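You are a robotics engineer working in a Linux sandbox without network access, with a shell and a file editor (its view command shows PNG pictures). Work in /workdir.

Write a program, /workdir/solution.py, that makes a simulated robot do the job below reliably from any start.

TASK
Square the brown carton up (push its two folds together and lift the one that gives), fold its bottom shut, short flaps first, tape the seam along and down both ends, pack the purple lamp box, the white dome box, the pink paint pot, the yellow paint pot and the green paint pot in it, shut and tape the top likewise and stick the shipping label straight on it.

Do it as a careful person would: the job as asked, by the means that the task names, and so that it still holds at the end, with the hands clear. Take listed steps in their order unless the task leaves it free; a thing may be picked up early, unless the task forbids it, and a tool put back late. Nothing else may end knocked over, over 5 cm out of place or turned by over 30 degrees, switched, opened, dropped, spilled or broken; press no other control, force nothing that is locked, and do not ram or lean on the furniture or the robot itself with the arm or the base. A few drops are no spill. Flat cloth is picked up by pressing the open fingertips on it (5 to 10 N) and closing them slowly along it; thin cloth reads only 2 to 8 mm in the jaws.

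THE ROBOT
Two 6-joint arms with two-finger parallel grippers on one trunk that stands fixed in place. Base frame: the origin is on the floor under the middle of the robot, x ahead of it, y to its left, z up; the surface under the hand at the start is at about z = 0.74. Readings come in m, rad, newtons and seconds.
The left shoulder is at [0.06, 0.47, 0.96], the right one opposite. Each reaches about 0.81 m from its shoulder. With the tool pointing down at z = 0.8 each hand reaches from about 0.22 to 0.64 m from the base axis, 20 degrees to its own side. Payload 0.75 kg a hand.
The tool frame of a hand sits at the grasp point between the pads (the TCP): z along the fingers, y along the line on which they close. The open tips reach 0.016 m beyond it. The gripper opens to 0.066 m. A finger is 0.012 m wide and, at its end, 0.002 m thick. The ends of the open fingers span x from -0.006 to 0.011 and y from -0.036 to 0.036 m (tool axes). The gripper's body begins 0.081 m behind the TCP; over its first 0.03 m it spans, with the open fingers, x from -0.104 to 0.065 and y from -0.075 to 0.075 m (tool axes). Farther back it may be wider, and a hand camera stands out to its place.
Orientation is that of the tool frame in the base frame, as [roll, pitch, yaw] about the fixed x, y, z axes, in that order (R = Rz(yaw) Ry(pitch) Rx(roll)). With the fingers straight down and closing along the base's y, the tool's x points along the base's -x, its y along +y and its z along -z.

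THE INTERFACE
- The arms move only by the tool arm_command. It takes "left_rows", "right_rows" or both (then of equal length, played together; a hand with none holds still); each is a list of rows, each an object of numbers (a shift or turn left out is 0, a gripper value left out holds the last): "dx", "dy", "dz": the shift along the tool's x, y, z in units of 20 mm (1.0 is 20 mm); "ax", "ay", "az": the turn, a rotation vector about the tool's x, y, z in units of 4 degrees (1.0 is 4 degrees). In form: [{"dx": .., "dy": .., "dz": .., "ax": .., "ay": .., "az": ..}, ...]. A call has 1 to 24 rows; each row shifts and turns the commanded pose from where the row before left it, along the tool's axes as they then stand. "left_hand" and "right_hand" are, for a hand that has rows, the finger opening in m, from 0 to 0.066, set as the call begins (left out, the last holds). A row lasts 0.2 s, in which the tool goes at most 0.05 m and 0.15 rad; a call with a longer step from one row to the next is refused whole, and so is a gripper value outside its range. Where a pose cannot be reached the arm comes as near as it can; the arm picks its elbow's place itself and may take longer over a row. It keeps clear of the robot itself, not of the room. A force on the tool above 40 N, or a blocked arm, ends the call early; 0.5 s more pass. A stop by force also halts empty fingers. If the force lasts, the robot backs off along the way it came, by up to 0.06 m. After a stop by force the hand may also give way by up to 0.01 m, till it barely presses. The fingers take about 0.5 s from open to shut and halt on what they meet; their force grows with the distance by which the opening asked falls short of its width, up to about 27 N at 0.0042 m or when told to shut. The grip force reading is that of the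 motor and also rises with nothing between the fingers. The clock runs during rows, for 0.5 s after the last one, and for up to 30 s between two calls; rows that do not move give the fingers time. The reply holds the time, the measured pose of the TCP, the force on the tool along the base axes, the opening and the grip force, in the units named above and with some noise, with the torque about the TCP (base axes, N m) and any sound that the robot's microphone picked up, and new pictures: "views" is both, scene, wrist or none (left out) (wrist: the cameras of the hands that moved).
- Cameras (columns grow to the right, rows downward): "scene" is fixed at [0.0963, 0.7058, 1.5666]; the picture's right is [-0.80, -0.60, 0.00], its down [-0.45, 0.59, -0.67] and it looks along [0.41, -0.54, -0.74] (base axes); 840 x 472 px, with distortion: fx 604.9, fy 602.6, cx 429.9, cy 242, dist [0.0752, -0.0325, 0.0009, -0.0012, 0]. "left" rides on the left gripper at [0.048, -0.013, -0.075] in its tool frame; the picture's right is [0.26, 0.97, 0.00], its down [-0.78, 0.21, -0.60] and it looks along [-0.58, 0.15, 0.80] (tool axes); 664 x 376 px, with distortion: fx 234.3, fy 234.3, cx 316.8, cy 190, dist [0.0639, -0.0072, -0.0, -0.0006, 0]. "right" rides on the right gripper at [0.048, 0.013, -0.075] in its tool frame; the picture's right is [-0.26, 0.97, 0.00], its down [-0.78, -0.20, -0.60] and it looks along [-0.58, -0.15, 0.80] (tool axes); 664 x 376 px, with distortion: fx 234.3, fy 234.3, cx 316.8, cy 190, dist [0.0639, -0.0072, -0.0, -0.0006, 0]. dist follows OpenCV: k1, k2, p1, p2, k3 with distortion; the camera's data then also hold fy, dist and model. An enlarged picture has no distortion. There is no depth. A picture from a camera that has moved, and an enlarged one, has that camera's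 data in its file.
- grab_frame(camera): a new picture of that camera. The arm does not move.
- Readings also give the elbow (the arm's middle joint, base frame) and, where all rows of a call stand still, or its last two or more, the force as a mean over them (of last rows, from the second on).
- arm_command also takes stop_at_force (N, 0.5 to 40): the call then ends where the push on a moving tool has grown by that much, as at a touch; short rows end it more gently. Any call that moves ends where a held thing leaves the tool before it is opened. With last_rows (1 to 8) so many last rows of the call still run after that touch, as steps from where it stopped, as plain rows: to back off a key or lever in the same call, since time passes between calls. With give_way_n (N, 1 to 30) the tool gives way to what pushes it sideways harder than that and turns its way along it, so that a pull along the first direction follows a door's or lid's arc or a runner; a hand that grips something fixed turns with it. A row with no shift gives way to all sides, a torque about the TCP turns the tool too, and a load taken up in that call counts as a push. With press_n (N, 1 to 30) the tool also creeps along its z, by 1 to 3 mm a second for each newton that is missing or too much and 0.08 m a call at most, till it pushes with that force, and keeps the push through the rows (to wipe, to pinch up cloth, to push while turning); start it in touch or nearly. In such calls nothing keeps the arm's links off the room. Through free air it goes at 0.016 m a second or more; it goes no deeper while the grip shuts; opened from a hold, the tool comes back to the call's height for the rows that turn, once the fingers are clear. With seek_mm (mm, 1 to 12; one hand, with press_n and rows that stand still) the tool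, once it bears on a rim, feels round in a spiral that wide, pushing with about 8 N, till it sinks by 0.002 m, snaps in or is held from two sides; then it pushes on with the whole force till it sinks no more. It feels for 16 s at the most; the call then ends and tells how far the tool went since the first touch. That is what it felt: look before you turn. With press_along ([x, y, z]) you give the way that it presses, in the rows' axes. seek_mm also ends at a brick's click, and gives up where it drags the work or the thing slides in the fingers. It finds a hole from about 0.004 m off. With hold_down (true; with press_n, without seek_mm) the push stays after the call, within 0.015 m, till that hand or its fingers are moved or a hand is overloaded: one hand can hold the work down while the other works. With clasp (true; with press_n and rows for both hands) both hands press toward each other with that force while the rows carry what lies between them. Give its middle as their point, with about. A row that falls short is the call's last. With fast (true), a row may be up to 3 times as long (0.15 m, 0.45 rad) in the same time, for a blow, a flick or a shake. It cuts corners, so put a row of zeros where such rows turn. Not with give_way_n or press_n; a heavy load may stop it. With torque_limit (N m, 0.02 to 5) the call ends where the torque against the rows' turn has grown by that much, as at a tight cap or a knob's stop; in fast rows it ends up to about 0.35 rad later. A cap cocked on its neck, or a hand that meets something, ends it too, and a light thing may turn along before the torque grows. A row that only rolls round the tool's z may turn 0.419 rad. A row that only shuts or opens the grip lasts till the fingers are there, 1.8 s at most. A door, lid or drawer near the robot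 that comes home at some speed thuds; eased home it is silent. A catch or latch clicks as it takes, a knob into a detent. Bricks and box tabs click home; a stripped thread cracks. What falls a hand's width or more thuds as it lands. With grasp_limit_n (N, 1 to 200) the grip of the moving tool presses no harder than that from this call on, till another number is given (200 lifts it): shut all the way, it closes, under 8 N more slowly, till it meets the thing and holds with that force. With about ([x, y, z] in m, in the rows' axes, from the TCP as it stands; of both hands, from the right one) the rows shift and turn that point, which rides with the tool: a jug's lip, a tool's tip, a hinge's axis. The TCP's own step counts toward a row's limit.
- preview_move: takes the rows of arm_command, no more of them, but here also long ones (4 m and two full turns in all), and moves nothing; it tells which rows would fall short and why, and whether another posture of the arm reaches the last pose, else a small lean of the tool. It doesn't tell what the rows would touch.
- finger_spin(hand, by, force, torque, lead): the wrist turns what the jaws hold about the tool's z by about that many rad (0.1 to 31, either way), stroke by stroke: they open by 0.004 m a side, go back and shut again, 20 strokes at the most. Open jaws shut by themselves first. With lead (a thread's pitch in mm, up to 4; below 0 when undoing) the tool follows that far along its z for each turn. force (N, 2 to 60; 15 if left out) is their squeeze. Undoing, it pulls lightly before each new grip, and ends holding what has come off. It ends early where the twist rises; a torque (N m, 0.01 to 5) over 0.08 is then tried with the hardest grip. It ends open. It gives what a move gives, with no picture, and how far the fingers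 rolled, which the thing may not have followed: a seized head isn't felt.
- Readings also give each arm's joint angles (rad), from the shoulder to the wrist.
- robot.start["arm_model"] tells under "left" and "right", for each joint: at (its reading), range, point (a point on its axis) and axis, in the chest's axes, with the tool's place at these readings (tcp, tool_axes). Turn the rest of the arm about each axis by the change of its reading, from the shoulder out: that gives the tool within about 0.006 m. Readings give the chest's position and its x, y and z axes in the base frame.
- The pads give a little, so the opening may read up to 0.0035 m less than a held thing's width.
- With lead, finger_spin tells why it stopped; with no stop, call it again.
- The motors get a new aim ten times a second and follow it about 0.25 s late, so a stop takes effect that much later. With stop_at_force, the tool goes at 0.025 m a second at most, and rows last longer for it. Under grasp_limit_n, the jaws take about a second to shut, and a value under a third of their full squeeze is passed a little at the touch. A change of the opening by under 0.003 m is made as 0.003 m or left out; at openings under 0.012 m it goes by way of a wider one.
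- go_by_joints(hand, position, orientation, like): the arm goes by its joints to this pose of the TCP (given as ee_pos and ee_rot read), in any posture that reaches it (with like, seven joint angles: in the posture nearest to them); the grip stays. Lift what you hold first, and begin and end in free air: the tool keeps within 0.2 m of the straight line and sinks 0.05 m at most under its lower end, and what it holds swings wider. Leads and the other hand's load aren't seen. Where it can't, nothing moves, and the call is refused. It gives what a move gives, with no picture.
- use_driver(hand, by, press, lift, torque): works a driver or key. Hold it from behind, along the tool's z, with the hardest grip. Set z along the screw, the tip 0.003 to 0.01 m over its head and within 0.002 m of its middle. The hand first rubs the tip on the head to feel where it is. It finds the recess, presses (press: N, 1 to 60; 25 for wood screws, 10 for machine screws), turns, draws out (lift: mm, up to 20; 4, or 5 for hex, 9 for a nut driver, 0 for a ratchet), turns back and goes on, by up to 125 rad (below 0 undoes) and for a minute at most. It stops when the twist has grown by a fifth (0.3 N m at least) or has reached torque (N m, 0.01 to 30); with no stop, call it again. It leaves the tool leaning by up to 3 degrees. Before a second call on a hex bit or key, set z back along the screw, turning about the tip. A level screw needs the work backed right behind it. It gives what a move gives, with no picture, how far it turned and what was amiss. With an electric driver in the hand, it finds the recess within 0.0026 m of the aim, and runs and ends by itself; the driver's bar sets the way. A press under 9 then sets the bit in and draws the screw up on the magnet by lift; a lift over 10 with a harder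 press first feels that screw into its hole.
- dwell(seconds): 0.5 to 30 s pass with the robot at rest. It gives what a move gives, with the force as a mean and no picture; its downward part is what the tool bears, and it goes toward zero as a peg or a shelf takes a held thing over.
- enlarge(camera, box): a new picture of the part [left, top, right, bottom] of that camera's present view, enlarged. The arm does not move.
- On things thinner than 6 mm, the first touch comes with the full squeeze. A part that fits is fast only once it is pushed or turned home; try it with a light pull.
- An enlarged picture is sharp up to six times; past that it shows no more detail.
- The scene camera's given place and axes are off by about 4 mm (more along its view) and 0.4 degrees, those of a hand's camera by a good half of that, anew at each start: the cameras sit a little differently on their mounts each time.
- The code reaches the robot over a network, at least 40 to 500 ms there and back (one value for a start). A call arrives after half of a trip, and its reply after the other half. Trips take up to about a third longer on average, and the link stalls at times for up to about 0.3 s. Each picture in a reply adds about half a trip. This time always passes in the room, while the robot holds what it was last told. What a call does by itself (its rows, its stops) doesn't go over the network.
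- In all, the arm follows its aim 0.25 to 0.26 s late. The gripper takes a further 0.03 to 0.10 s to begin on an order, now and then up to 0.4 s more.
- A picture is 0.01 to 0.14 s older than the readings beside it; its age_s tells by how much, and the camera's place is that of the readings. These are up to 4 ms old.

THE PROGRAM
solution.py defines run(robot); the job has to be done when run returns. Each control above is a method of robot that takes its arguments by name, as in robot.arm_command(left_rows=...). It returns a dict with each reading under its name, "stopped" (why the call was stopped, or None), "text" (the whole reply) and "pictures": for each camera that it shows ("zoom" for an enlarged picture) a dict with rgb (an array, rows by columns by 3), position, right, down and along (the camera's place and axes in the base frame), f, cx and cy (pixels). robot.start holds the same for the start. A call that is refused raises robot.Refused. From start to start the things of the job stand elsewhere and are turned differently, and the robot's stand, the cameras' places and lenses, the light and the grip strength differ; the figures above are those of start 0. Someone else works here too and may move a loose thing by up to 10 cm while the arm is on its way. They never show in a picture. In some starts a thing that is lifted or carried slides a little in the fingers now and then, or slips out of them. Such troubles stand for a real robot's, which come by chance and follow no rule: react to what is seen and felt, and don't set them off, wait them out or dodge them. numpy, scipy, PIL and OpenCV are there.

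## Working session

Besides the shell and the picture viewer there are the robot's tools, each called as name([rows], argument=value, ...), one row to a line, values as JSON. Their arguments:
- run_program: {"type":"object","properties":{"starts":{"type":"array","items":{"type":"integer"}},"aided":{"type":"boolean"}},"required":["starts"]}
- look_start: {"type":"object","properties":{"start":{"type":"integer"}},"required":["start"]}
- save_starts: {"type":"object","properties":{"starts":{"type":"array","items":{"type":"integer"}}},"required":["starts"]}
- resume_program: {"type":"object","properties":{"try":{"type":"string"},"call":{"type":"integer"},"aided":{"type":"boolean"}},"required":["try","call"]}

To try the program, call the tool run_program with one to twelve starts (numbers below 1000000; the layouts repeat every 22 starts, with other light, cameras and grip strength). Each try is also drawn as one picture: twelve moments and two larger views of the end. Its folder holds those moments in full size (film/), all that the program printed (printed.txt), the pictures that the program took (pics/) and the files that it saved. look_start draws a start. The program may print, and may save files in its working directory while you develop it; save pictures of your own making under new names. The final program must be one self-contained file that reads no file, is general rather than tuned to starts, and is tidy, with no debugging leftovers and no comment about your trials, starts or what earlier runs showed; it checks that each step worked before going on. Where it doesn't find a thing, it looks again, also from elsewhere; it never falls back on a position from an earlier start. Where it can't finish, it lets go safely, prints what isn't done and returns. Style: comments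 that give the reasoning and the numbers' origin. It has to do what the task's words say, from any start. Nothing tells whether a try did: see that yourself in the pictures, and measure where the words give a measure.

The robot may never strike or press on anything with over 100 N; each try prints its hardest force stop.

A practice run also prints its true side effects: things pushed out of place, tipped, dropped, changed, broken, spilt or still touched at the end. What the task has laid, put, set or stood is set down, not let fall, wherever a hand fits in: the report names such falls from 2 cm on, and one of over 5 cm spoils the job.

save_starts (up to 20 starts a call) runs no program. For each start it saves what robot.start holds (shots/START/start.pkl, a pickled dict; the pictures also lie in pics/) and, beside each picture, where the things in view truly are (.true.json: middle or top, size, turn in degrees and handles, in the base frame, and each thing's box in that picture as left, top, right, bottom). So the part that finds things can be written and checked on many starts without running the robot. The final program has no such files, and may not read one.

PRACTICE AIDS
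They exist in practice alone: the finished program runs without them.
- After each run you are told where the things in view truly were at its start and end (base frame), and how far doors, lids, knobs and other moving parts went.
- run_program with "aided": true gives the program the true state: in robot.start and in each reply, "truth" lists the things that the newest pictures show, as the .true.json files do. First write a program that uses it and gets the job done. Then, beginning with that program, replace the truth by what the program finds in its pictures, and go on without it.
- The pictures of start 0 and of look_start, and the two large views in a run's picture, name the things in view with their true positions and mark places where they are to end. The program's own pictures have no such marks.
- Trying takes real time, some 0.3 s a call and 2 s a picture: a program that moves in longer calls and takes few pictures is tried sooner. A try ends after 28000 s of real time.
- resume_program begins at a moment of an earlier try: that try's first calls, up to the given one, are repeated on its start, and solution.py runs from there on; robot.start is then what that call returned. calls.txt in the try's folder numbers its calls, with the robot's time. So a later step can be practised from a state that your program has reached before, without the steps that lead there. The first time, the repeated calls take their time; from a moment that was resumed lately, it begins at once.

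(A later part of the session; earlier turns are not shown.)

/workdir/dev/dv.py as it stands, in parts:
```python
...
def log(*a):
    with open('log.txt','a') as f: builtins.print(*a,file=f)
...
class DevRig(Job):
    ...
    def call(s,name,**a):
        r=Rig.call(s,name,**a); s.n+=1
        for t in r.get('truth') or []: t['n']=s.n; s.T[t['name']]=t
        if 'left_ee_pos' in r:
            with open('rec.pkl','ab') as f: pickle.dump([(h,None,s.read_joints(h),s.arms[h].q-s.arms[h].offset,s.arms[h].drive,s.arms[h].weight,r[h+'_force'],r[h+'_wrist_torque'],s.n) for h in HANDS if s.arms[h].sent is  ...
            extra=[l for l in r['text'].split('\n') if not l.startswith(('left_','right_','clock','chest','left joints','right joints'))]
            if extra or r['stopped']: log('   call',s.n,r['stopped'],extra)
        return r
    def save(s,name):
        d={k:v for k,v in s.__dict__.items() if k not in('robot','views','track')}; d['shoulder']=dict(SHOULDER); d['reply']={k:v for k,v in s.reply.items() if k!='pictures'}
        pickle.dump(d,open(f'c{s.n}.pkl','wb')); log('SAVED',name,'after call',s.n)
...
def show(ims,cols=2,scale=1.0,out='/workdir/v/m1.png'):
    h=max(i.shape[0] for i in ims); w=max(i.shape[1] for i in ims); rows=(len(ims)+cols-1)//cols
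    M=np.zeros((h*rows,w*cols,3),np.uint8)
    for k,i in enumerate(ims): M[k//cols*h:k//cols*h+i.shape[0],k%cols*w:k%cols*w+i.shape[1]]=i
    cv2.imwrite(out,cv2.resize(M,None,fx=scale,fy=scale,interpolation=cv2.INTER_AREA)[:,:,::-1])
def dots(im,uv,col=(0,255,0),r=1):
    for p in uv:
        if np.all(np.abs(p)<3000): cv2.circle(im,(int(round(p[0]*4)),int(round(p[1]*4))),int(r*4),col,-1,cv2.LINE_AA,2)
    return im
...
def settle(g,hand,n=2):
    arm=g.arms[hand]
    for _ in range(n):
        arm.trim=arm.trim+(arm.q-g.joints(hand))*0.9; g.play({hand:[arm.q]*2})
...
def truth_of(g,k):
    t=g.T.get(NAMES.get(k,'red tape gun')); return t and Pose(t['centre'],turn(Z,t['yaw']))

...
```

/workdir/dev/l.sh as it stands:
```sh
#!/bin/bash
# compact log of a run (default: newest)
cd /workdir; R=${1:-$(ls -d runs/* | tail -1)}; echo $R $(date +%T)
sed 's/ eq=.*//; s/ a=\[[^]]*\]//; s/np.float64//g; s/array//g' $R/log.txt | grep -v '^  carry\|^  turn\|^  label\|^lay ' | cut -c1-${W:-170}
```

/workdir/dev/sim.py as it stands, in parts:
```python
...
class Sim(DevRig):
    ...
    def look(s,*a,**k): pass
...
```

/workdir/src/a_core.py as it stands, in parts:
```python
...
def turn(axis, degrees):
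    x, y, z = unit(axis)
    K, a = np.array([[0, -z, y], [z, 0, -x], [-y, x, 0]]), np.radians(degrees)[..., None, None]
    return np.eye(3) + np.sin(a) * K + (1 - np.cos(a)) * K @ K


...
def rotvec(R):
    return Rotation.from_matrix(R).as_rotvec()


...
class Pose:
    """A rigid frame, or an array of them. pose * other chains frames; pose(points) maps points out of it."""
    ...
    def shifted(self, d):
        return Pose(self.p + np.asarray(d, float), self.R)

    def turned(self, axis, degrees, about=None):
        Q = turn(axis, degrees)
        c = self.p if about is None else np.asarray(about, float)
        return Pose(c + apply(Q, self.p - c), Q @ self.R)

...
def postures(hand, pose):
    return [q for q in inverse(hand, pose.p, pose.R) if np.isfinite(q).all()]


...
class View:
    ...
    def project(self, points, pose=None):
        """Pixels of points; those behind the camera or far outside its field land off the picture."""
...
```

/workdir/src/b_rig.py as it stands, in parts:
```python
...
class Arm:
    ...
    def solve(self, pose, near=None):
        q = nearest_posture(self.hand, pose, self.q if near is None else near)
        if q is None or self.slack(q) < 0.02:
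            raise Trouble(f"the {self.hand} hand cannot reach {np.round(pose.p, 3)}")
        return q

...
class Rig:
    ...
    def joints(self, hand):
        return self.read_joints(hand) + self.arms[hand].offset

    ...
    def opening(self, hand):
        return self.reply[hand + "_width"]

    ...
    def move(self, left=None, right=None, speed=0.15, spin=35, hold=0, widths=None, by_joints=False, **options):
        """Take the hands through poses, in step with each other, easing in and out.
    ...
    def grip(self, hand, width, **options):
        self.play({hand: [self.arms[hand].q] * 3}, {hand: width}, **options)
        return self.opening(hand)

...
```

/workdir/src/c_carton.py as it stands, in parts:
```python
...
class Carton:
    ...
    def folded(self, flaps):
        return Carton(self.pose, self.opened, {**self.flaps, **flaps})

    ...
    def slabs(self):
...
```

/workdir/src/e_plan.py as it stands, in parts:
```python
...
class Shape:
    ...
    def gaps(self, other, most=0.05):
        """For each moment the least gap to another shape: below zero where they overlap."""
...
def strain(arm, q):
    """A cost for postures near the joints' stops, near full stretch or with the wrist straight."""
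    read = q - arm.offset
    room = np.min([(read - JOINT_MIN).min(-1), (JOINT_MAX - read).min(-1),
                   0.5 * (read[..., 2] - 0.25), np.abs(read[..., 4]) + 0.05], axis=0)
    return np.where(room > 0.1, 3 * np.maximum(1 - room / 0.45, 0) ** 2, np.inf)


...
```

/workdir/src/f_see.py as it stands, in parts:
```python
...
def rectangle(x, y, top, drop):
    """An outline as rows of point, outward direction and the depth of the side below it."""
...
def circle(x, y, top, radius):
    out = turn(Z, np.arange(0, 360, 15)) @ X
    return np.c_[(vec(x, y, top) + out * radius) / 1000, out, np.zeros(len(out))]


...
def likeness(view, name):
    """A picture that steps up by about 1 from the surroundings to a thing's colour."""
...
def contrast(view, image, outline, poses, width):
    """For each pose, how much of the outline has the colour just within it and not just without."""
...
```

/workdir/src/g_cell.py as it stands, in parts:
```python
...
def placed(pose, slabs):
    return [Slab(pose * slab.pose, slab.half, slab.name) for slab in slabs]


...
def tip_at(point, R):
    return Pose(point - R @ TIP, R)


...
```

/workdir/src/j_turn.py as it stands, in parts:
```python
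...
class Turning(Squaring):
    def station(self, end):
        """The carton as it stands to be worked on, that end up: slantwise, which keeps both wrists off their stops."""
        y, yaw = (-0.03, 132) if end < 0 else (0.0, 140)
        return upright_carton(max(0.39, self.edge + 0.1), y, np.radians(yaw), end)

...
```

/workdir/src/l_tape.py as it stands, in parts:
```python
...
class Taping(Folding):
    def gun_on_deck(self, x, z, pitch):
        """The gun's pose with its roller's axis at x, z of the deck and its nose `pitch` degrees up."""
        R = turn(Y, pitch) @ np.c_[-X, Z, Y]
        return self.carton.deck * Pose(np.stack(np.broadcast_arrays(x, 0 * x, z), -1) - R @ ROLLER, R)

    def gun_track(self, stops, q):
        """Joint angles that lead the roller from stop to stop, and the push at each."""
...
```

```bash
cd /workdir && cat >> dev/dv.py <<'EOF'
def droop(g,tag=''):
    t=g.T['red tape gun']; p=(g.at('right')*GUN_GRIP.inv()).inv(); b=getattr(g,'bias',np.zeros(3))
    c=p(t['centre']+b); h=p(t['handles'][0]+b); d=h-c
    log(f"   DROOP {tag} n={g.n}/{t['n']} t={g.reply['clock']} {np.degrees(np.arctan2(d[2],-d[0])):.1f} yaw {np.degrees(np.arctan2(-d[1],-d[0])):.1f} c={np.round(c*1000)} h={np.round(h*1000)} tilt={t['tilt']} w={g.opening('right')} ff={g.reply['right_finger_force']} model={np.round(np.degrees(rotvec((GUN_GRIP*g.gun_held).R)),1)}")
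EOF
cat > solution.py <<'EOF'
import sys; sys.path.insert(0,'/workdir/dev')
from dv import *
@guarded
def run(robot):
    g=DevRig(robot,'/workdir/runs/070_start11/c128.pkl')
    arm=g.right; gun=g.things['gun']; skew=-9
    take=gun*(Pose(vec(-0.034,-0.017,0),turn(Z,skew))*Pose(vec(0.034,0.017,0))*GUN_GRIP)
    on=arm.solve(take,vec(0.2633,0.6042,1.7551,-0.0949,0.5814,-2.8147))
    g.go('right',arm.solve(take*Pose(-Z*0.08),on),0.05)
    V=[g.look('right')]
    g.move(right=take,speed=0.08); droop(g,'at'); V.append(g.look('right'))
    g.grip('right',0.0); droop(g,'gripped'); V.append(g.look('right')); g.save('gripped')
    arm.weight=(4.3,g.gun_held((0.015,-0.003,-0.002)))
    g.move(right=take.shifted(Z*0.06),speed=0.05); droop(g,'lifted'); V.append(g.look('right'))
    for k in range(5):
        g.call('dwell',seconds=4); droop(g,'dwell'); 
    V.append(g.look('right'))
    g.move(right=take.shifted(Z*0.06).turned(gun.R[:,1],-25),speed=0.05); droop(g,'turned'); V.append(g.look('right'))
    pickle.dump(V,open('V.pkl','wb'))
    show([v.rgb for v in V],2,0.8)
EOF
```

```text
(no output)
```

resume_program(try="070_start11", call=128, aided=true)

```text
start 11: the program ran to its end; ended at 447 s after 17 calls; force stops 0; side effects: parcel gun is still touched; picture: runs/071_start11/film.png
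truly, at the start (base frame, m): brown carton middle [0.48, 0.085, 0.742], turned -90.0 degrees; purple lamp box middle [0.445, -0.481, 0.756], turned 147.0 degrees; brown carton inside top [0.435, 0.085, 0.828], turned -90.0 degrees; white dome box middle [0.313, -0.424, 0.76], turned 169.0 degrees; pink paint pot middle [0.404, 0.252, 0.76], turned 4.0 degrees; yellow paint pot middle [0.43, 0.347, 0.76], turned -136.0 degrees; green paint pot middle [0.457, 0.494, 0.76], turned -67.0 degrees; shipping label middle [0.555, 0.34, 0.815], turned -90.0 degrees; brown carton back bottom flap middle [0.386, -0.085, 0.752], turned to 0.0 degrees (shut 90.0, open 0.0); brown carton left bottom flap middle [0.39, 0.12, 0.749], turned to 0.0 degrees (shut 90.0, open 0.0); label feeder middle [0.581, 0.34, 0.777], turned -90.0 degrees; brown carton right bottom flap middle [0.39, -0.12, 0.745], turned to -0.0 degrees (shut 90.0, open 0.0); brown carton left wall middle [0.48, 0.12, 0.749], turned to 2.0 degrees (shut 90.0, open 0.0); brown carton front bottom flap middle [0.386, 0.085, 0.742], turned to 0.0 degrees (shut 90.0, open 0.0); brown carton back wall middle [0.48, -0.085, 0.752], turned to 178.0 degrees (shut 90.0, open 0.0); brown carton right wall middle [0.48, -0.12, 0.745], turned to 2.0 degrees (shut 90.0, open 0.0)
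truly, at the end (base frame, m): brown carton middle [0.322, -0.079, 0.876], turned -47.0 degrees; purple lamp box middle [0.445, -0.481, 0.756], turned 147.0 degrees; white dome box middle [0.313, -0.424, 0.76], turned 169.0 degrees; pink paint pot middle [0.332, 0.304, 0.76], turned 5.0 degrees; yellow paint pot middle [0.43, 0.347, 0.76], turned -136.0 degrees; green paint pot middle [0.457, 0.494, 0.76], turned -67.0 degrees; shipping label middle [0.555, 0.34, 0.815], turned -90.0 degrees; red tape gun middle [0.558, -0.34, 0.84], turned 1.0 degrees; brown carton right top flap middle [0.471, -0.111, 0.787], turned to -0.0 degrees (shut 90.0, open 0.0); brown carton right wall middle [0.471, -0.111, 0.876], turned to 88.2 degrees (shut 90.0, open 0.0); brown carton right bottom flap middle [0.442, -0.079, 0.921], turned to 93.1 degrees (shut 90.0, open 0.0); brown carton front top flap middle [0.323, -0.079, 0.783], turned to 1.3 degrees (shut 90.0, open 0.0); brown carton front bottom flap middle [0.348, -0.056, 0.953], turned to 53.4 degrees (shut 90.0, open 0.0); label feeder middle [0.581, 0.34, 0.777], turned -90.0 degrees; brown carton back top flap middle [0.452, 0.035, 0.783], turned to 0.9 degrees (shut 90.0, open 0.0); brown carton back wall middle [0.453, 0.035, 0.876], turned to 91.8 degrees (shut 90.0, open 0.0)
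truly, parts that move: brown carton back bottom flap turns from 90 (shut) to 0 (open) degrees: 0 at the start, -2.4 to 90.3 on the way, 53.4 at the end; brown carton left bottom flap turns from 90 (shut) to 0 (open) degrees: 0 at the start, 0 to 152.9 on the way, 93.3 at the end; brown carton right bottom flap turns from 90 (shut) to 0 (open) degrees: -0 at the start, -0 to 152.5 on the way, 93.1 at the end; brown carton left wall turns from 90 (shut) to 0 (open) degrees: 2 at the start, 2 to 93.9 on the way, 88.2 at the end; brown carton front bottom flap turns from 90 (shut) to 0 (open) degrees: 0 at the start, 0 to 90.3 on the way, 53.4 at the end; brown carton back wall turns from 90 (shut) to 0 (open) degrees: 178 at the start, 45 to 178 on the way, 91.8 at the end; brown carton right wall turns from 90 (shut) to 0 (open) degrees: 2 at the start, 2 to 135 on the way, 88.2 at the end; brown carton left top flap turns from 90 (shut) to 0 (open) degrees: 0 at the start, 0 to 0 on the way, -0 at the end
```

```bash
cd /workdir && dev/l.sh
```

```text
runs/071_start11 11:43:22
   DROOP at n=132/132 t=413.6 -0.2 yaw 19.4 c=[-3.  2. -1.] h=[-92. -30.  -1.] tilt=0 w=0.05 ff=0.2 model=[0. 0. 0.]
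   DROOP gripped n=134/134 t=415.7 0.2 yaw 13.3 c=[-1.  1. -1.] h=[-93. -20.  -1.] tilt=0 w=0.022 ff=32.6 model=[0. 0. 0.]
SAVED gripped after call 135
   DROOP lifted n=136/136 t=418.5 5.6 yaw 10.8 c=[ 1. -2. -6.] h=[-92. -19.   3.] tilt=6 w=0.0217 ff=32.9 model=[0. 0. 0.]
   DROOP dwell n=138/138 t=423.8 5.9 yaw 10.9 c=[ 2. -2. -5.] h=[-92. -20.   4.] tilt=6 w=0.0217 ff=33.0 model=[0. 0. 0.]
   DROOP dwell n=139/139 t=428.6 6.1 yaw 10.9 c=[ 2. -2. -6.] h=[-91. -20.   4.] tilt=6 w=0.0217 ff=32.5 model=[0. 0. 0.]
   DROOP dwell n=140/140 t=433.4 5.7 yaw 11.0 c=[ 1. -2. -5.] h=[-91. -20.   4.] tilt=6 w=0.0217 ff=32.8 model=[0. 0. 0.]
   DROOP dwell n=141/141 t=438.1 6.5 yaw 10.9 c=[ 2. -2. -6.] h=[-91. -20.   5.] tilt=6 w=0.0217 ff=33.2 model=[0. 0. 0.]
   DROOP dwell n=142/142 t=442.9 6.0 yaw 10.9 c=[ 2. -2. -6.] h=[-92. -20.   4.] tilt=6 w=0.0217 ff=32.7 model=[0. 0. 0.]
   DROOP turned n=144/144 t=446.2 6.8 yaw 10.7 c=[ 1. -2. -6.] h=[-92. -19.   5.] tilt=18 w=0.0217 ff=32.6 model=[0. 0. 0.]
```

View /workdir/v/m1.png

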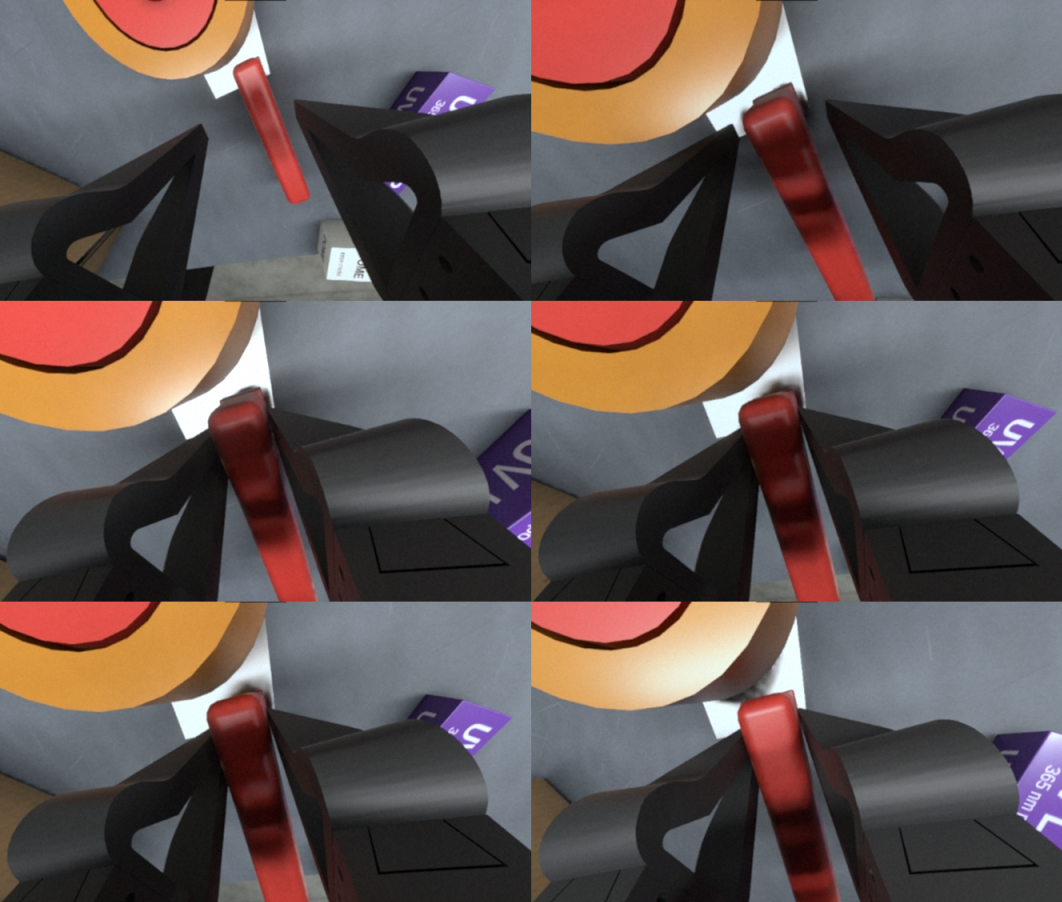

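```bash
cd /workdir && sed -n '137,150p' runs/070_start11/calls.txt | cut -c1-200; cat > solution.py <<'EOF'
import sys; sys.path.insert(0,'/workdir/dev')
from dv import *
@guarded
def run(robot):
    g=DevRig(robot,'/workdir/runs/071_start11/c135.pkl')
    arm=g.right; take=arm.aim; V=[]
    oc=g.call
    def call(name,**a):
        r=oc(name,**a)
        if name!='grab_frame':
            droop(g,name+str(np.round(g.joints('right'),1))); 
        return r
    g.call=call
    def pic(): V.append((g.look('right'),dict(g.T['red tape gun']),g.at('right')))
    pic()
    g.things.pop('gun')
    arm.load, arm.weight = placed(g.gun_held, GUN), (4.3, g.gun_held((0.015, -0.003, -0.002)))
    g.move(right=take.shifted(Z*0.06),speed=0.05); pic()
    start=(-0.158, -0.026, -157, 0, 0)
    g.carton=g.carton.folded({(w,-1):55 for w in LONG_WALLS})
    q = min(postures("right", g.gun_on_deck(np.array(start[0]), *start[1:3]) * GUN_GRIP), key=lambda q: abs(q[3]))
    g.go("right", g.gun_track([start], q)[0][0], speed=0.12, spin=25); pic()
    pickle.dump(V,open('V.pkl','wb'))
    show([v[0].rgb for v in V],3,0.5)
EOF
```

```text
137 426.3 s arm_command
138 428.7 s arm_command
139 433.0 s arm_command
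140 434.4 s go_by_joints
141 435.9 s go_by_joints
142 439.5 s arm_command
143 442.9 s arm_command
144 444.0 s arm_command
145 445.2 s arm_command
146 446.4 s arm_command
147 449.0 s arm_command
148 450.6 s arm_command
149 452.2 s arm_command
150 453.8 s arm_command
```

resume_program(try="071_start11", call=135, aided=true)

```text
start 11: the program ran to its end; ended at 434 s after 9 calls; force stops 0; side effects: parcel gun is still touched; parcel gun does not stay where it was left; picture: runs/072_start11/film.png
truly, at the start (base frame, m): brown carton middle [0.48, 0.085, 0.742], turned -90.0 degrees; purple lamp box middle [0.445, -0.481, 0.756], turned 147.0 degrees; brown carton inside top [0.435, 0.085, 0.828], turned -90.0 degrees; white dome box middle [0.313, -0.424, 0.76], turned 169.0 degrees; pink paint pot middle [0.404, 0.252, 0.76], turned 4.0 degrees; yellow paint pot middle [0.43, 0.347, 0.76], turned -136.0 degrees; green paint pot middle [0.457, 0.494, 0.76], turned -67.0 degrees; shipping label middle [0.555, 0.34, 0.815], turned -90.0 degrees; brown carton back bottom flap middle [0.386, -0.085, 0.752], turned to 0.0 degrees (shut 90.0, open 0.0); brown carton left bottom flap middle [0.39, 0.12, 0.749], turned to 0.0 degrees (shut 90.0, open 0.0); label feeder middle [0.581, 0.34, 0.777], turned -90.0 degrees; brown carton right bottom flap middle [0.39, -0.12, 0.745], turned to -0.0 degrees (shut 90.0, open 0.0); brown carton left wall middle [0.48, 0.12, 0.749], turned to 2.0 degrees (shut 90.0, open 0.0); brown carton front bottom flap middle [0.386, 0.085, 0.742], turned to 0.0 degrees (shut 90.0, open 0.0); brown carton back wall middle [0.48, -0.085, 0.752], turned to 178.0 degrees (shut 90.0, open 0.0); brown carton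 right wall middle [0.48, -0.12, 0.745], turned to 2.0 degrees (shut 90.0, open 0.0)
truly, at the end (base frame, m): brown carton middle [0.322, -0.079, 0.876], turned -47.0 degrees; purple lamp box middle [0.445, -0.481, 0.756], turned 147.0 degrees; white dome box middle [0.313, -0.424, 0.76], turned 169.0 degrees; pink paint pot middle [0.332, 0.304, 0.76], turned 5.0 degrees; yellow paint pot middle [0.43, 0.347, 0.76], turned -136.0 degrees; green paint pot middle [0.457, 0.494, 0.76], turned -67.0 degrees; shipping label middle [0.555, 0.34, 0.815], turned -90.0 degrees; red tape gun middle [0.591, -0.244, 0.903], turned 126.0 degrees; brown carton right wall middle [0.471, -0.111, 0.876], turned to 88.2 degrees (shut 90.0, open 0.0); brown carton right bottom flap middle [0.442, -0.079, 0.921], turned to 93.1 degrees (shut 90.0, open 0.0); brown carton right top flap middle [0.471, -0.111, 0.787], turned to -0.0 degrees (shut 90.0, open 0.0); brown carton back bottom flap middle [0.428, 0.012, 0.953], turned to 53.4 degrees (shut 90.0, open 0.0); brown carton front bottom flap middle [0.348, -0.056, 0.953], turned to 53.4 degrees (shut 90.0, open 0.0); brown carton back wall middle [0.453, 0.035, 0.876], turned to 91.8 degrees (shut 90.0, open 0.0); leaflet middle [0.859, -0.02, 0.873], turned -90.0 degrees; brown carton back top flap middle [0.452, 0.035, 0.783], turned to 0.9 degrees (shut 90.0, open 0.0)
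truly, parts that move: brown carton back bottom flap turns from 90 (shut) to 0 (open) degrees: 0 at the start, 0 to 53.4 on the way, 53.4 at the end; brown carton left bottom flap turns from 90 (shut) to 0 (open) degrees: 0 at the start, 0 to 93.3 on the way, 93.3 at the end; brown carton right bottom flap turns from 90 (shut) to 0 (open) degrees: -0 at the start, -0 to 93.1 on the way, 93.1 at the end; brown carton left wall turns from 90 (shut) to 0 (open) degrees: 2 at the start, 2 to 88.2 on the way, 88.2 at the end; brown carton front bottom flap turns from 90 (shut) to 0 (open) degrees: 0 at the start, 0 to 53.4 on the way, 53.4 at the end; brown carton back wall turns from 90 (shut) to 0 (open) degrees: 178 at the start, 91.8 to 178 on the way, 91.8 at the end; brown carton right wall turns from 90 (shut) to 0 (open) degrees: 2 at the start, 2 to 88.2 on the way, 88.2 at the end; brown carton right top flap turns from 90 (shut) to 0 (open) degrees: -0 at the start, -0 to -0 on the way, -0 at the end
```

```bash
cd /workdir && dev/l.sh
```

```text
runs/072_start11 11:45:03
   DROOP arm_command[ 0.3  0.5  1.7 -0.1  0.7 -2.8] n=137/137 t=419.0 4.8 yaw 10.6 c=[ 2. -2. -4.] h=[-91. -19.   3.] tilt=6 w=0.0217 ff=32.9 model=[0. 0. 0.]
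   DROOP arm_command[ 0.2  0.4  1.7 -0.5  0.2 -1.3] n=139/139 t=424.4 6.3 yaw 10.2 c=[ 3. -1. -5.] h=[-90. -18.   5.] tilt=49 w=0.0217 ff=33.0 model=[0. 0. 0.]
   DROOP go_by_joints[ 0.1  0.4  1.7 -0.5  0.  -0.9] n=140/140 t=425.8 6.3 yaw 10.8 c=[ 3. -2. -5.] h=[-89. -20.   6.] tilt=64 w=0.0217 ff=33.5 model=[0. 0. 0.]
   DROOP go_by_joints[ 0.1  0.5  1.7 -0.7 -0.2 -0.3] n=141/141 t=427.1 6.1 yaw 10.5 c=[ 4. -0. -4.] h=[-89. -17.   6.] tilt=77 w=0.0217 ff=33.2 model=[0. 0. 0.]
   DROOP arm_command[ 0.1  0.5  1.7 -1.  -0.6  1. ] n=142/142 t=430.5 5.9 yaw 10.2 c=[ 3.  1. -3.] h=[-90. -16.   6.] tilt=96 w=0.0217 ff=33.0 model=[0. 0. 0.]
   DROOP arm_command[ 0.1  0.6  1.7 -1.1 -1.   1.8] n=143/143 t=433.7 6.1 yaw 10.3 c=[ 2.  1. -3.] h=[-91. -16.   7.] tilt=92 w=0.0217 ff=32.9 model=[0. 0. 0.]
```

```bash
cd /workdir && cat > dev/t_gun.py <<'EOF'
import sys; sys.path.insert(0,'/workdir/dev')
from dv import *
V=pickle.load(open('runs/071_start11/V.pkl','rb'))[2:]+[v[0] for v in pickle.load(open('runs/072_start11/V.pkl','rb'))]
st=pickle.load(open('runs/071_start11/c135.pkl','rb')); arm=st['arms']['right']
PIV=vec(-0.036,-0.017,-0.016)
OUT=np.r_[rectangle((-110,-23.5),(-28.5,-6),16,0),np.concatenate([circle(35,9.3,26,35.5)*1])]
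o=turn(Z,np.arange(100,260,5))@X
HUB=np.c_[(vec(35,9.3,26)+o*35.5)/1000,o,np.zeros(len(o))]
HAN=rectangle((-153,-23.5),(-28.5,-6),16,0)
ims=[]
for v in V:
    v.pose=v.given*arm.mount
    im=likeness(v,'gun'); res=[]
    for name,out in (('hub',HUB),('handle',HAN),('both',np.r_[HUB,HAN])):
        a=np.arange(-10,25,0.25)
        P=GUN_GRIP.inv()*Pose().turned(Y,a,PIV)
        c=contrast(v,im,out,P,0.001); res.append((name,a[c.argmax()],round(c.max(),2)))
    print(res)
    P=GUN_GRIP.inv()*Pose().turned(Y,res[0][1],PIV)
    ims.append(dots(v.rgb.copy(),v.project(P(np.r_[HUB,HAN][:,:3])),r=1.5))
show([ims[i] for i in (0,1,3,6)],2,0.8)
EOF
python3 dev/t_gun.py
```

```text
[('hub', np.float64(-0.25), np.float32(0.42)), ('handle', np.float64(-8.75), np.float32(0.19)), ('both', np.float64(0.0), np.float32(0.22))]
[('hub', np.float64(7.25), np.float32(0.2)), ('handle', np.float64(-1.75), np.float32(0.34)), ('both', np.float64(-0.5), np.float32(0.22))]
[('hub', np.float64(8.25), np.float32(0.22)), ('handle', np.float64(0.0), np.float32(0.31)), ('both', np.float64(0.0), np.float32(0.22))]
[('hub', np.float64(7.75), np.float32(0.36)), ('handle', np.float64(-0.25), np.float32(0.3)), ('both', np.float64(9.25), np.float32(0.28))]
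[('hub', np.float64(0.0), np.float32(0.42)), ('handle', np.float64(-9.0), np.float32(0.2)), ('both', np.float64(0.0), np.float32(0.22))]
[('hub', np.float64(6.75), np.float32(0.4)), ('handle', np.float64(-0.25), np.float32(0.34)), ('both', np.float64(6.75), np.float32(0.27))]
[('hub', np.float64(9.25), np.float32(0.42)), ('handle', np.float64(0.25), np.float32(0.45)), ('both', np.float64(9.25), np.float32(0.33))]
```

View /workdir/v/m1.png

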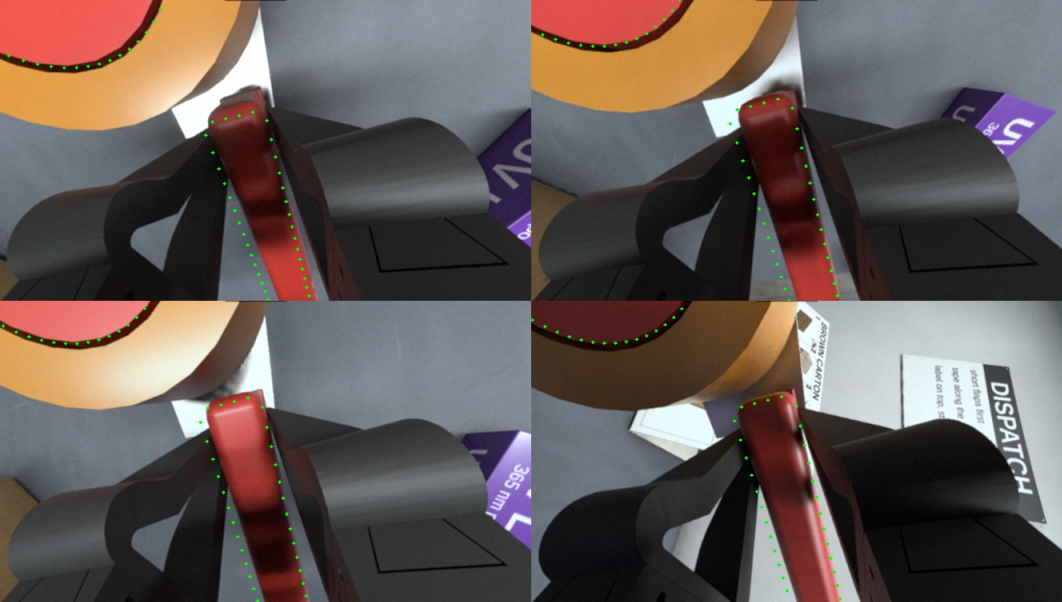

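```bash
cd /workdir && cat > dev/t_gun2.py <<'EOF'
import sys; sys.path.insert(0,'/workdir/dev')
from dv import *
class R0: start={'truth':[]}
g=DevRig(R0,'/workdir/runs/070_start11/c128.pkl')
PIV=vec(-0.036,-0.017,-0.025)
start, middle = (-0.158, -0.026, -157, 0, 0), (-0.03, 0.012, -90, 0, 0)
stops = [start, (-0.136, -0.007, -157, 0, 0), (-0.124, 0.02, -130, 0, 0), (-0.105, 0.012, -105, 0, 0), middle,(0.03, 0.012, -78, 0, 0), (0.11, 0.012, -60, 0, 0), (0.13, 0.005, -45, 0, 0),(0.136, -0.01, -27, 0, 0), (0.136, -0.044, -27, 0, 0), (0.15, -0.044, -60, 0, 0)]
for end in (-1,1):
  for edge in (0.25,0.33):
    g.edge=edge; g.carton=g.station(end); g.carton=g.carton.folded({(w,end):90 for w in WALLS})
    for a in (-4,0,6,12,18):
        g.gun_held=GUN_GRIP.inv()*Pose().turned(Y,a,PIV)
        try:
            q=min(postures("right", g.gun_on_deck(np.array(start[0]), *start[1:3]) * g.gun_held.inv()), key=lambda q: abs(q[3]))
            tr=g.gun_track(stops,q)[0]
            gap=g.gaps('right',g.room+g.carton.slabs(),0.022,load=[])(tr)
            print(end,edge,a,'strain',strain(g.right,tr).max().round(2),'gap',gap.min().round(3),'min',tr.min(0).round(2),'max',tr.max(0).round(2))
        except Exception as e: print(end,edge,a,e)
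EOF
python3 dev/t_gun2.py
```

```text
-1 0.25 -4 strain 0.29 gap 0.04 min [ 0.09  0.02  1.11 -1.01 -1.02 -2.36] max [ 1.61  0.81  1.94  1.49 -0.25  1.77]
-1 0.25 0 strain 1.0 gap 0.04 min [ 0.07  0.01  1.01 -1.19 -1.07 -2.46] max [ 1.62  0.85  1.9   1.61 -0.13  1.86]
-1 0.25 6 strain 1.68 gap 0.04 min [ 0.04  0.01  0.81 -2.82 -1.05  0.53] max [ 1.64  0.92  1.83 -0.63  1.17  2.89]
-1 0.25 12 the right hand cannot reach [ 0.463 -0.102  1.124]
-1 0.25 18 the right hand cannot reach [ 0.464 -0.101  1.126]
-1 0.33 -4 strain 0.44 gap 0.04 min [ 0.08  0.11  1.11 -1.1  -0.96 -2.34] max [ 1.54  0.81  1.82  1.47 -0.21  1.87]
-1 0.33 0 strain 1.24 gap 0.04 min [ 0.06  0.1   1.01 -1.29 -1.   -2.45] max [ 1.55  0.84  1.78  1.61 -0.1   1.97]
-1 0.33 6 strain 1.71 gap 0.04 min [ 0.04  0.1   0.82 -2.87 -1.02  0.38] max [ 1.57  0.92  1.7  -0.37  1.1   2.9 ]
-1 0.33 12 the right hand cannot reach [ 0.491 -0.089  1.125]
-1 0.33 18 the right hand cannot reach [0.259 0.17  1.067]
1 0.25 -4 strain 0.54 gap 0.011 min [ 0.18  0.24  1.28 -1.02 -1.03 -2.04] max [ 1.63  0.96  1.94  1.23 -0.46  1.81]
1 0.25 0 strain 0.61 gap 0.014 min [ 0.16  0.22  1.21 -1.14 -1.04 -2.15] max [ 1.65  0.97  1.91  1.35 -0.34  1.9 ]
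1 0.25 6 strain 0.8 gap 0.019 min [ 0.14  0.2   1.08 -1.36 -1.07 -2.3 ] max [ 1.67  1.    1.85  1.55 -0.16  2.04]
1 0.25 12 strain inf gap 0.023 min [ 0.12  0.19  0.91 -2.04 -1.13  0.69] max [ 1.68  1.04  1.78 -0.87  1.15  2.18]
1 0.25 18 strain inf gap 0.028 min [ 0.11  0.2   0.67 -1.4   0.2  -1.07] max [1.69 1.12 1.69 1.57 1.26 1.04]
1 0.33 -4 strain 1.32 gap 0.011 min [ 0.17  0.31  1.17 -1.11 -0.98 -2.01] max [ 1.55  1.07  1.82  1.17 -0.42  1.96]
1 0.33 0 strain 1.52 gap 0.014 min [ 0.15  0.29  1.09 -1.24 -1.   -2.12] max [ 1.57  1.09  1.79  1.31 -0.3   2.06]
1 0.33 6 strain inf gap 0.019 min [ 0.13  0.27  0.96 -1.47 -1.05 -2.28] max [ 1.59  1.14  1.73  1.52 -0.12  2.22]
1 0.33 12 the right hand cannot reach [ 0.697 -0.216  0.859]
1 0.33 18 the right hand cannot reach [ 0.699 -0.217  0.859]
```

```bash
cd /workdir && cat > solution.py <<'EOF'
import sys; sys.path.insert(0,'/workdir/dev')
from dv import *
import dv
@guarded
def run(robot):
    g=DevRig(robot,'/workdir/runs/071_start11/c135.pkl')
    arm=g.right; V=[]
    g.grip('right',0.046); g.move(right=arm.aim*Pose(-Z*0.05),speed=0.08)
    for x,z,tilt in ((-34,-19,-12),(-34,-10,-12),(-34,0,-12),(-36,-19,-2),(-36,-10,-2),(-36,0,-2),(-34,-24,-4),(-40,-10,6)):
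        gun=truth_of(g,'gun').shifted(g.bias)
        dv.GUN_GRIP=G=tip_at(vec(x,-17,z)/1000, turn(Y, tilt) @ DOWN @ turn(Z, 180)); g.gun_held=G.inv()
        take=gun*G
        try: arm.solve(take)
        except Trouble: take=take.turned(Z,-6); log('skewed')
        g.move(right=[take*Pose(-Z*0.05),take],speed=0.08); g.settle('right')
        g.grip('right',0.0); droop(g,f'{x,z,tilt}')
        arm.weight=(4.3,g.gun_held((0.015,-0.003,-0.002)))
        g.move(right=take.shifted(Z*0.04),speed=0.05); droop(g,'lifted')
        g.move(right=[take.shifted(Z*0.07),take.shifted(Z*0.04),take.shifted(Z*0.07),take.shifted(Z*0.04)],speed=0.15); droop(g,'shaken')
        arm.weight=(0,TIP)
        g.move(right=take,speed=0.04); g.grip('right',0.046); g.move(right=take*Pose(-Z*0.05),speed=0.08)
EOF
```

```text
(no output)
```

resume_program(try="071_start11", call=135, aided=true)

```text
start 11: the program ran to its end; ended at 549 s after 73 calls; force stops 0; side effects: none; picture: runs/073_start11/film.png
truly, at the start (base frame, m): brown carton middle [0.48, 0.085, 0.742], turned -90.0 degrees; purple lamp box middle [0.445, -0.481, 0.756], turned 147.0 degrees; brown carton inside top [0.435, 0.085, 0.828], turned -90.0 degrees; white dome box middle [0.313, -0.424, 0.76], turned 169.0 degrees; pink paint pot middle [0.404, 0.252, 0.76], turned 4.0 degrees; yellow paint pot middle [0.43, 0.347, 0.76], turned -136.0 degrees; green paint pot middle [0.457, 0.494, 0.76], turned -67.0 degrees; shipping label middle [0.555, 0.34, 0.815], turned -90.0 degrees; brown carton back bottom flap middle [0.386, -0.085, 0.752], turned to 0.0 degrees (shut 90.0, open 0.0); brown carton left bottom flap middle [0.39, 0.12, 0.749], turned to 0.0 degrees (shut 90.0,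 open 0.0); label feeder middle [0.581, 0.34, 0.777], turned -90.0 degrees; brown carton right bottom flap middle [0.39, -0.12, 0.745], turned to -0.0 degrees (shut 90.0, open 0.0); brown carton left wall middle [0.48, 0.12, 0.749], turned to 2.0 degrees (shut 90.0, open 0.0); brown carton front bottom flap middle [0.386, 0.085, 0.742], turned to 0.0 degrees (shut 90.0, open 0.0); brown carton back wall middle [0.48, -0.085, 0.752], turned to 178.0 degrees (shut 90.0, open 0.0); brown carton right wall middle [0.48, -0.12, 0.745], turned to 2.0 degrees (shut 90.0, open 0.0)
truly, at the end (base frame, m): brown carton middle [0.322, -0.079, 0.876], turned -47.0 degrees; purple lamp box middle [0.445, -0.481, 0.756], turned 147.0 degrees; white dome box middle [0.313, -0.424, 0.76], turned 169.0 degrees; pink paint pot middle [0.332, 0.304, 0.76], turned 5.0 degrees; yellow paint pot middle [0.43, 0.347, 0.76], turned -136.0 degrees; green paint pot middle [0.457, 0.494, 0.76], turned -67.0 degrees; shipping label middle [0.555, 0.34, 0.815], turned -90.0 degrees; red tape gun middle [0.554, -0.36, 0.769], turned 5.0 degrees; brown carton right top flap middle [0.471, -0.111, 0.787], turned to -0.0 degrees (shut 90.0, open 0.0); brown carton right wall middle [0.471, -0.111, 0.876], turned to 88.2 degrees (shut 90.0, open 0.0); brown carton right bottom flap middle [0.442, -0.079, 0.921], turned to 93.1 degrees (shut 90.0, open 0.0); brown carton front top flap middle [0.323, -0.079, 0.783], turned to 1.3 degrees (shut 90.0, open 0.0); brown carton front bottom flap middle [0.348, -0.056, 0.953], turned to 53.4 degrees (shut 90.0, open 0.0); label feeder middle [0.581, 0.34, 0.777], turned -90.0 degrees; brown carton left wall middle [0.305, 0.067, 0.876], turned to 88.2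 degrees (shut 90.0, open 0.0); brown carton left bottom flap middle [0.333, 0.035, 0.921], turned to 93.3 degrees (shut 90.0, open 0.0)
truly, parts that move: brown carton back bottom flap turns from 90 (shut) to 0 (open) degrees: 0 at the start, 0 to 53.4 on the way, 53.4 at the end; brown carton left bottom flap turns from 90 (shut) to 0 (open) degrees: 0 at the start, 0 to 93.3 on the way, 93.3 at the end; brown carton right bottom flap turns from 90 (shut) to 0 (open) degrees: -0 at the start, -0 to 93.1 on the way, 93.1 at the end; brown carton left wall turns from 90 (shut) to 0 (open) degrees: 2 at the start, 2 to 88.2 on the way, 88.2 at the end; brown carton front bottom flap turns from 90 (shut) to 0 (open) degrees: 0 at the start, 0 to 53.4 on the way, 53.4 at the end; brown carton back wall turns from 90 (shut) to 0 (open) degrees: 178 at the start, 91.8 to 178 on the way, 91.8 at the end; brown carton right wall turns from 90 (shut) to 0 (open) degrees: 2 at the start, 2 to 88.2 on the way, 88.2 at the end; brown carton right top flap turns from 90 (shut) to 0 (open) degrees: -0 at the start, -0 to -0 on the way, -0 at the end
```

```bash
cd /workdir && dev/l.sh | sed 's/ ff=.*//; s/ n=[^ ]* t=[^ ]*//'
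```

```text
runs/073_start11 11:49:03
   DROOP (-34, -19, -12) 0.1 yaw 10.8 c=[-1. -1.  1.] h=[-95. -19.   1.] tilt=0 w=0.0217
   DROOP lifted 0.6 yaw 11.2 c=[-1. -1. -0.] h=[-94. -19.   1.] tilt=1 w=0.0217
   DROOP shaken 1.4 yaw 10.6 c=[ 0. -2.  0.] h=[-93. -19.   2.] tilt=2 w=0.0217
   DROOP (-34, -10, -12) -0.2 yaw 11.6 c=[-1. -1.  3.] h=[-94. -20.   2.] tilt=0 w=0.0217
   DROOP lifted -0.3 yaw 11.3 c=[ 0. -1.  3.] h=[-93. -20.   3.] tilt=1 w=0.0217
   DROOP shaken 0.3 yaw 11.1 c=[ 0. -1.  2.] h=[-93. -19.   3.] tilt=1 w=0.0217
   DROOP (-34, 0, -12) 0.3 yaw 11.0 c=[-1. -1. -1.] h=[-94. -20.  -0.] tilt=0 w=0.0217
   DROOP lifted -0.4 yaw 11.1 c=[-1. -1. -0.] h=[-94. -19.  -1.] tilt=0 w=0.0217
   DROOP shaken -0.3 yaw 11.3 c=[-1. -1. -0.] h=[-94. -20.  -1.] tilt=1 w=0.0217
   DROOP (-36, -19, -2) 0.2 yaw 10.9 c=[-2. -1.  1.] h=[-95. -19.   1.] tilt=0 w=0.0217
   DROOP lifted 7.0 yaw 10.6 c=[ 1. -2. -4.] h=[-91. -19.   7.] tilt=7 w=0.022
   DROOP shaken 13.9 yaw 10.6 c=[ 3. -2. -9.] h=[-88. -19.  13.] tilt=14 w=0.022
   DROOP (-36, -10, -2) -0.4 yaw 11.1 c=[ 1. -1.  2.] h=[-92. -19.   1.] tilt=0 w=0.0217
   DROOP lifted -0.1 yaw 11.5 c=[ 2. -1.  2.] h=[-91. -20.   1.] tilt=0 w=0.0217
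   DROOP shaken 0.4 yaw 10.9 c=[ 2. -2.  2.] h=[-92. -20.   2.] tilt=0 w=0.0217
   DROOP (-36, 0, -2) 0.1 yaw 11.3 c=[-0. -1. -0.] h=[-94. -20.  -0.] tilt=0 w=0.0217
   DROOP lifted -0.0 yaw 10.4 c=[-0. -2. -1.] h=[-94. -19.  -1.] tilt=1 w=0.0217
   DROOP shaken -0.1 yaw 11.0 c=[ 1. -1. -0.] h=[-93. -19.  -0.] tilt=0 w=0.0217
   DROOP (-34, -24, -4) 0.3 yaw 11.0 c=[-1. -1. -0.] h=[-95. -19.   0.] tilt=0 w=0.0217
   DROOP lifted 0.4 yaw 10.9 c=[-1. -1. -1.] h=[-95. -19.  -1.] tilt=1 w=0.0217
   DROOP shaken 0.1 yaw 11.2 c=[-2. -1. -1.] h=[-94. -19.  -1.] tilt=1 w=0.0217
   DROOP (-40, -10, 6) -0.3 yaw 11.2 c=[ 1. -1.  2.] h=[-92. -19.   2.] tilt=0 w=0.0217
   DROOP lifted -0.2 yaw 11.2 c=[ 1. -1.  2.] h=[-91. -20.   2.] tilt=0 w=0.0217
   DROOP shaken 0.2 yaw 11.0 c=[ 1. -1.  2.] h=[-92. -19.   2.] tilt=0 w=0.0217
```

```bash
cd /workdir && sed -i 's/for a in (-4,0,6,12,18):/for a in (-12,-8,-4,0,4,8):/; s/g.gun_held=GUN_GRIP.inv()\*Pose().turned(Y,a,PIV)/g.gun_held=tip_at(vec(-0.035,-0.017,-0.007),turn(Y,a)@DOWN@turn(Z,180)).inv()/' dev/t_gun2.py && python3 dev/t_gun2.py
```

```text
-1 0.25 -12 strain 0.97 gap 0.04 min [ 0.05 -0.03  1.06 -1.19 -1.09 -2.43] max [ 1.64  0.82  1.94  1.6  -0.13  1.84]
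-1 0.25 -8 strain 0.27 gap 0.04 min [ 0.07 -0.02  1.16 -1.02 -1.04 -2.33] max [ 1.63  0.78  1.99  1.48 -0.25  1.76]
-1 0.25 -4 strain 0.0 gap 0.04 min [ 0.1  -0.01  1.24 -0.85 -1.04 -2.24] max [ 1.62  0.75  2.02  1.36 -0.37  1.67]
-1 0.25 0 strain 0.0 gap 0.04 min [ 0.12  0.01  1.32 -0.72 -1.04 -2.14] max [ 1.6   0.73  2.05  1.24 -0.49  1.59]
-1 0.25 4 strain 0.0 gap 0.04 min [ 0.15  0.04  1.38 -0.6  -1.06 -2.03] max [ 1.58  0.71  2.08  1.12 -0.61  1.51]
-1 0.25 8 strain 0.0 gap 0.04 min [ 0.18  0.07  1.44 -0.48 -1.08 -1.93] max [ 1.56  0.7   2.1   0.99 -0.73  1.44]
-1 0.33 -12 strain 1.18 gap 0.04 min [ 0.05  0.06  1.07 -1.28 -1.02 -2.42] max [ 1.57  0.81  1.82  1.6  -0.1   1.95]
-1 0.33 -8 strain 0.41 gap 0.04 min [ 0.07  0.07  1.16 -1.1  -0.99 -2.32] max [ 1.55  0.78  1.87  1.46 -0.22  1.86]
-1 0.33 -4 strain 0.03 gap 0.04 min [ 0.09  0.08  1.25 -0.93 -0.98 -2.22] max [ 1.54  0.75  1.9   1.32 -0.34  1.76]
-1 0.33 0 strain 0.0 gap 0.04 min [ 0.11  0.1   1.32 -0.78 -0.98 -2.11] max [ 1.52  0.73  1.93  1.19 -0.46  1.67]
-1 0.33 4 strain 0.0 gap 0.04 min [ 0.14  0.12  1.38 -0.65 -0.99 -1.99] max [ 1.5   0.71  1.96  1.06 -0.57  1.58]
-1 0.33 8 strain 0.0 gap 0.04 min [ 0.17  0.15  1.43 -0.53 -1.   -1.88] max [ 1.48  0.7   1.98  0.92 -0.69  1.5 ]
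1 0.25 -12 strain 0.49 gap 0.015 min [ 0.14  0.18  1.26 -1.14 -1.07 -2.12] max [ 1.66  0.95  1.95  1.35 -0.36  1.88]
1 0.25 -8 strain 0.42 gap 0.012 min [ 0.16  0.2   1.33 -1.02 -1.06 -2.02] max [ 1.65  0.94  1.98  1.23 -0.48  1.79]
1 0.25 -4 strain 0.38 gap 0.009 min [ 0.18  0.23  1.39 -0.91 -1.06 -1.92] max [ 1.63  0.93  2.01  1.11 -0.59  1.7 ]
1 0.25 0 strain 0.36 gap 0.006 min [ 0.2   0.26  1.44 -0.79 -1.07 -1.82] max [ 1.62  0.93  2.03  0.98 -0.71  1.62]
1 0.25 4 strain 0.36 gap 0.003 min [ 0.23  0.29  1.49 -0.67 -1.08 -1.72] max [ 1.59  0.93  2.04  0.86 -0.82  1.54]
1 0.25 8 strain 0.37 gap -0.001 min [ 0.25  0.33  1.53 -0.56 -1.1  -1.62] max [ 1.57  0.93  2.04  0.73 -0.92  1.47]
1 0.33 -12 strain 1.27 gap 0.015 min [ 0.13  0.25  1.15 -1.23 -1.02 -2.09] max [ 1.59  1.06  1.84  1.3  -0.32  2.03]
1 0.33 -8 strain 1.09 gap 0.012 min [ 0.15  0.27  1.22 -1.1  -1.   -1.99] max [ 1.57  1.04  1.88  1.16 -0.44  1.93]
1 0.33 -4 strain 0.98 gap 0.009 min [ 0.17  0.29  1.28 -0.98 -0.99 -1.88] max [ 1.55  1.03  1.9   1.04 -0.55  1.83]
1 0.33 0 strain 0.9 gap 0.006 min [ 0.19  0.32  1.34 -0.86 -0.99 -1.77] max [ 1.53  1.02  1.92  0.91 -0.67  1.74]
1 0.33 4 strain 0.85 gap 0.003 min [ 0.21  0.35  1.38 -0.74 -0.99 -1.67] max [ 1.51  1.01  1.93  0.77 -0.78  1.65]
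1 0.33 8 strain 0.84 gap -0.001 min [ 0.23  0.39  1.41 -0.62 -1.01 -1.57] max [ 1.49  1.01  1.93  0.64 -0.87  1.56]
```

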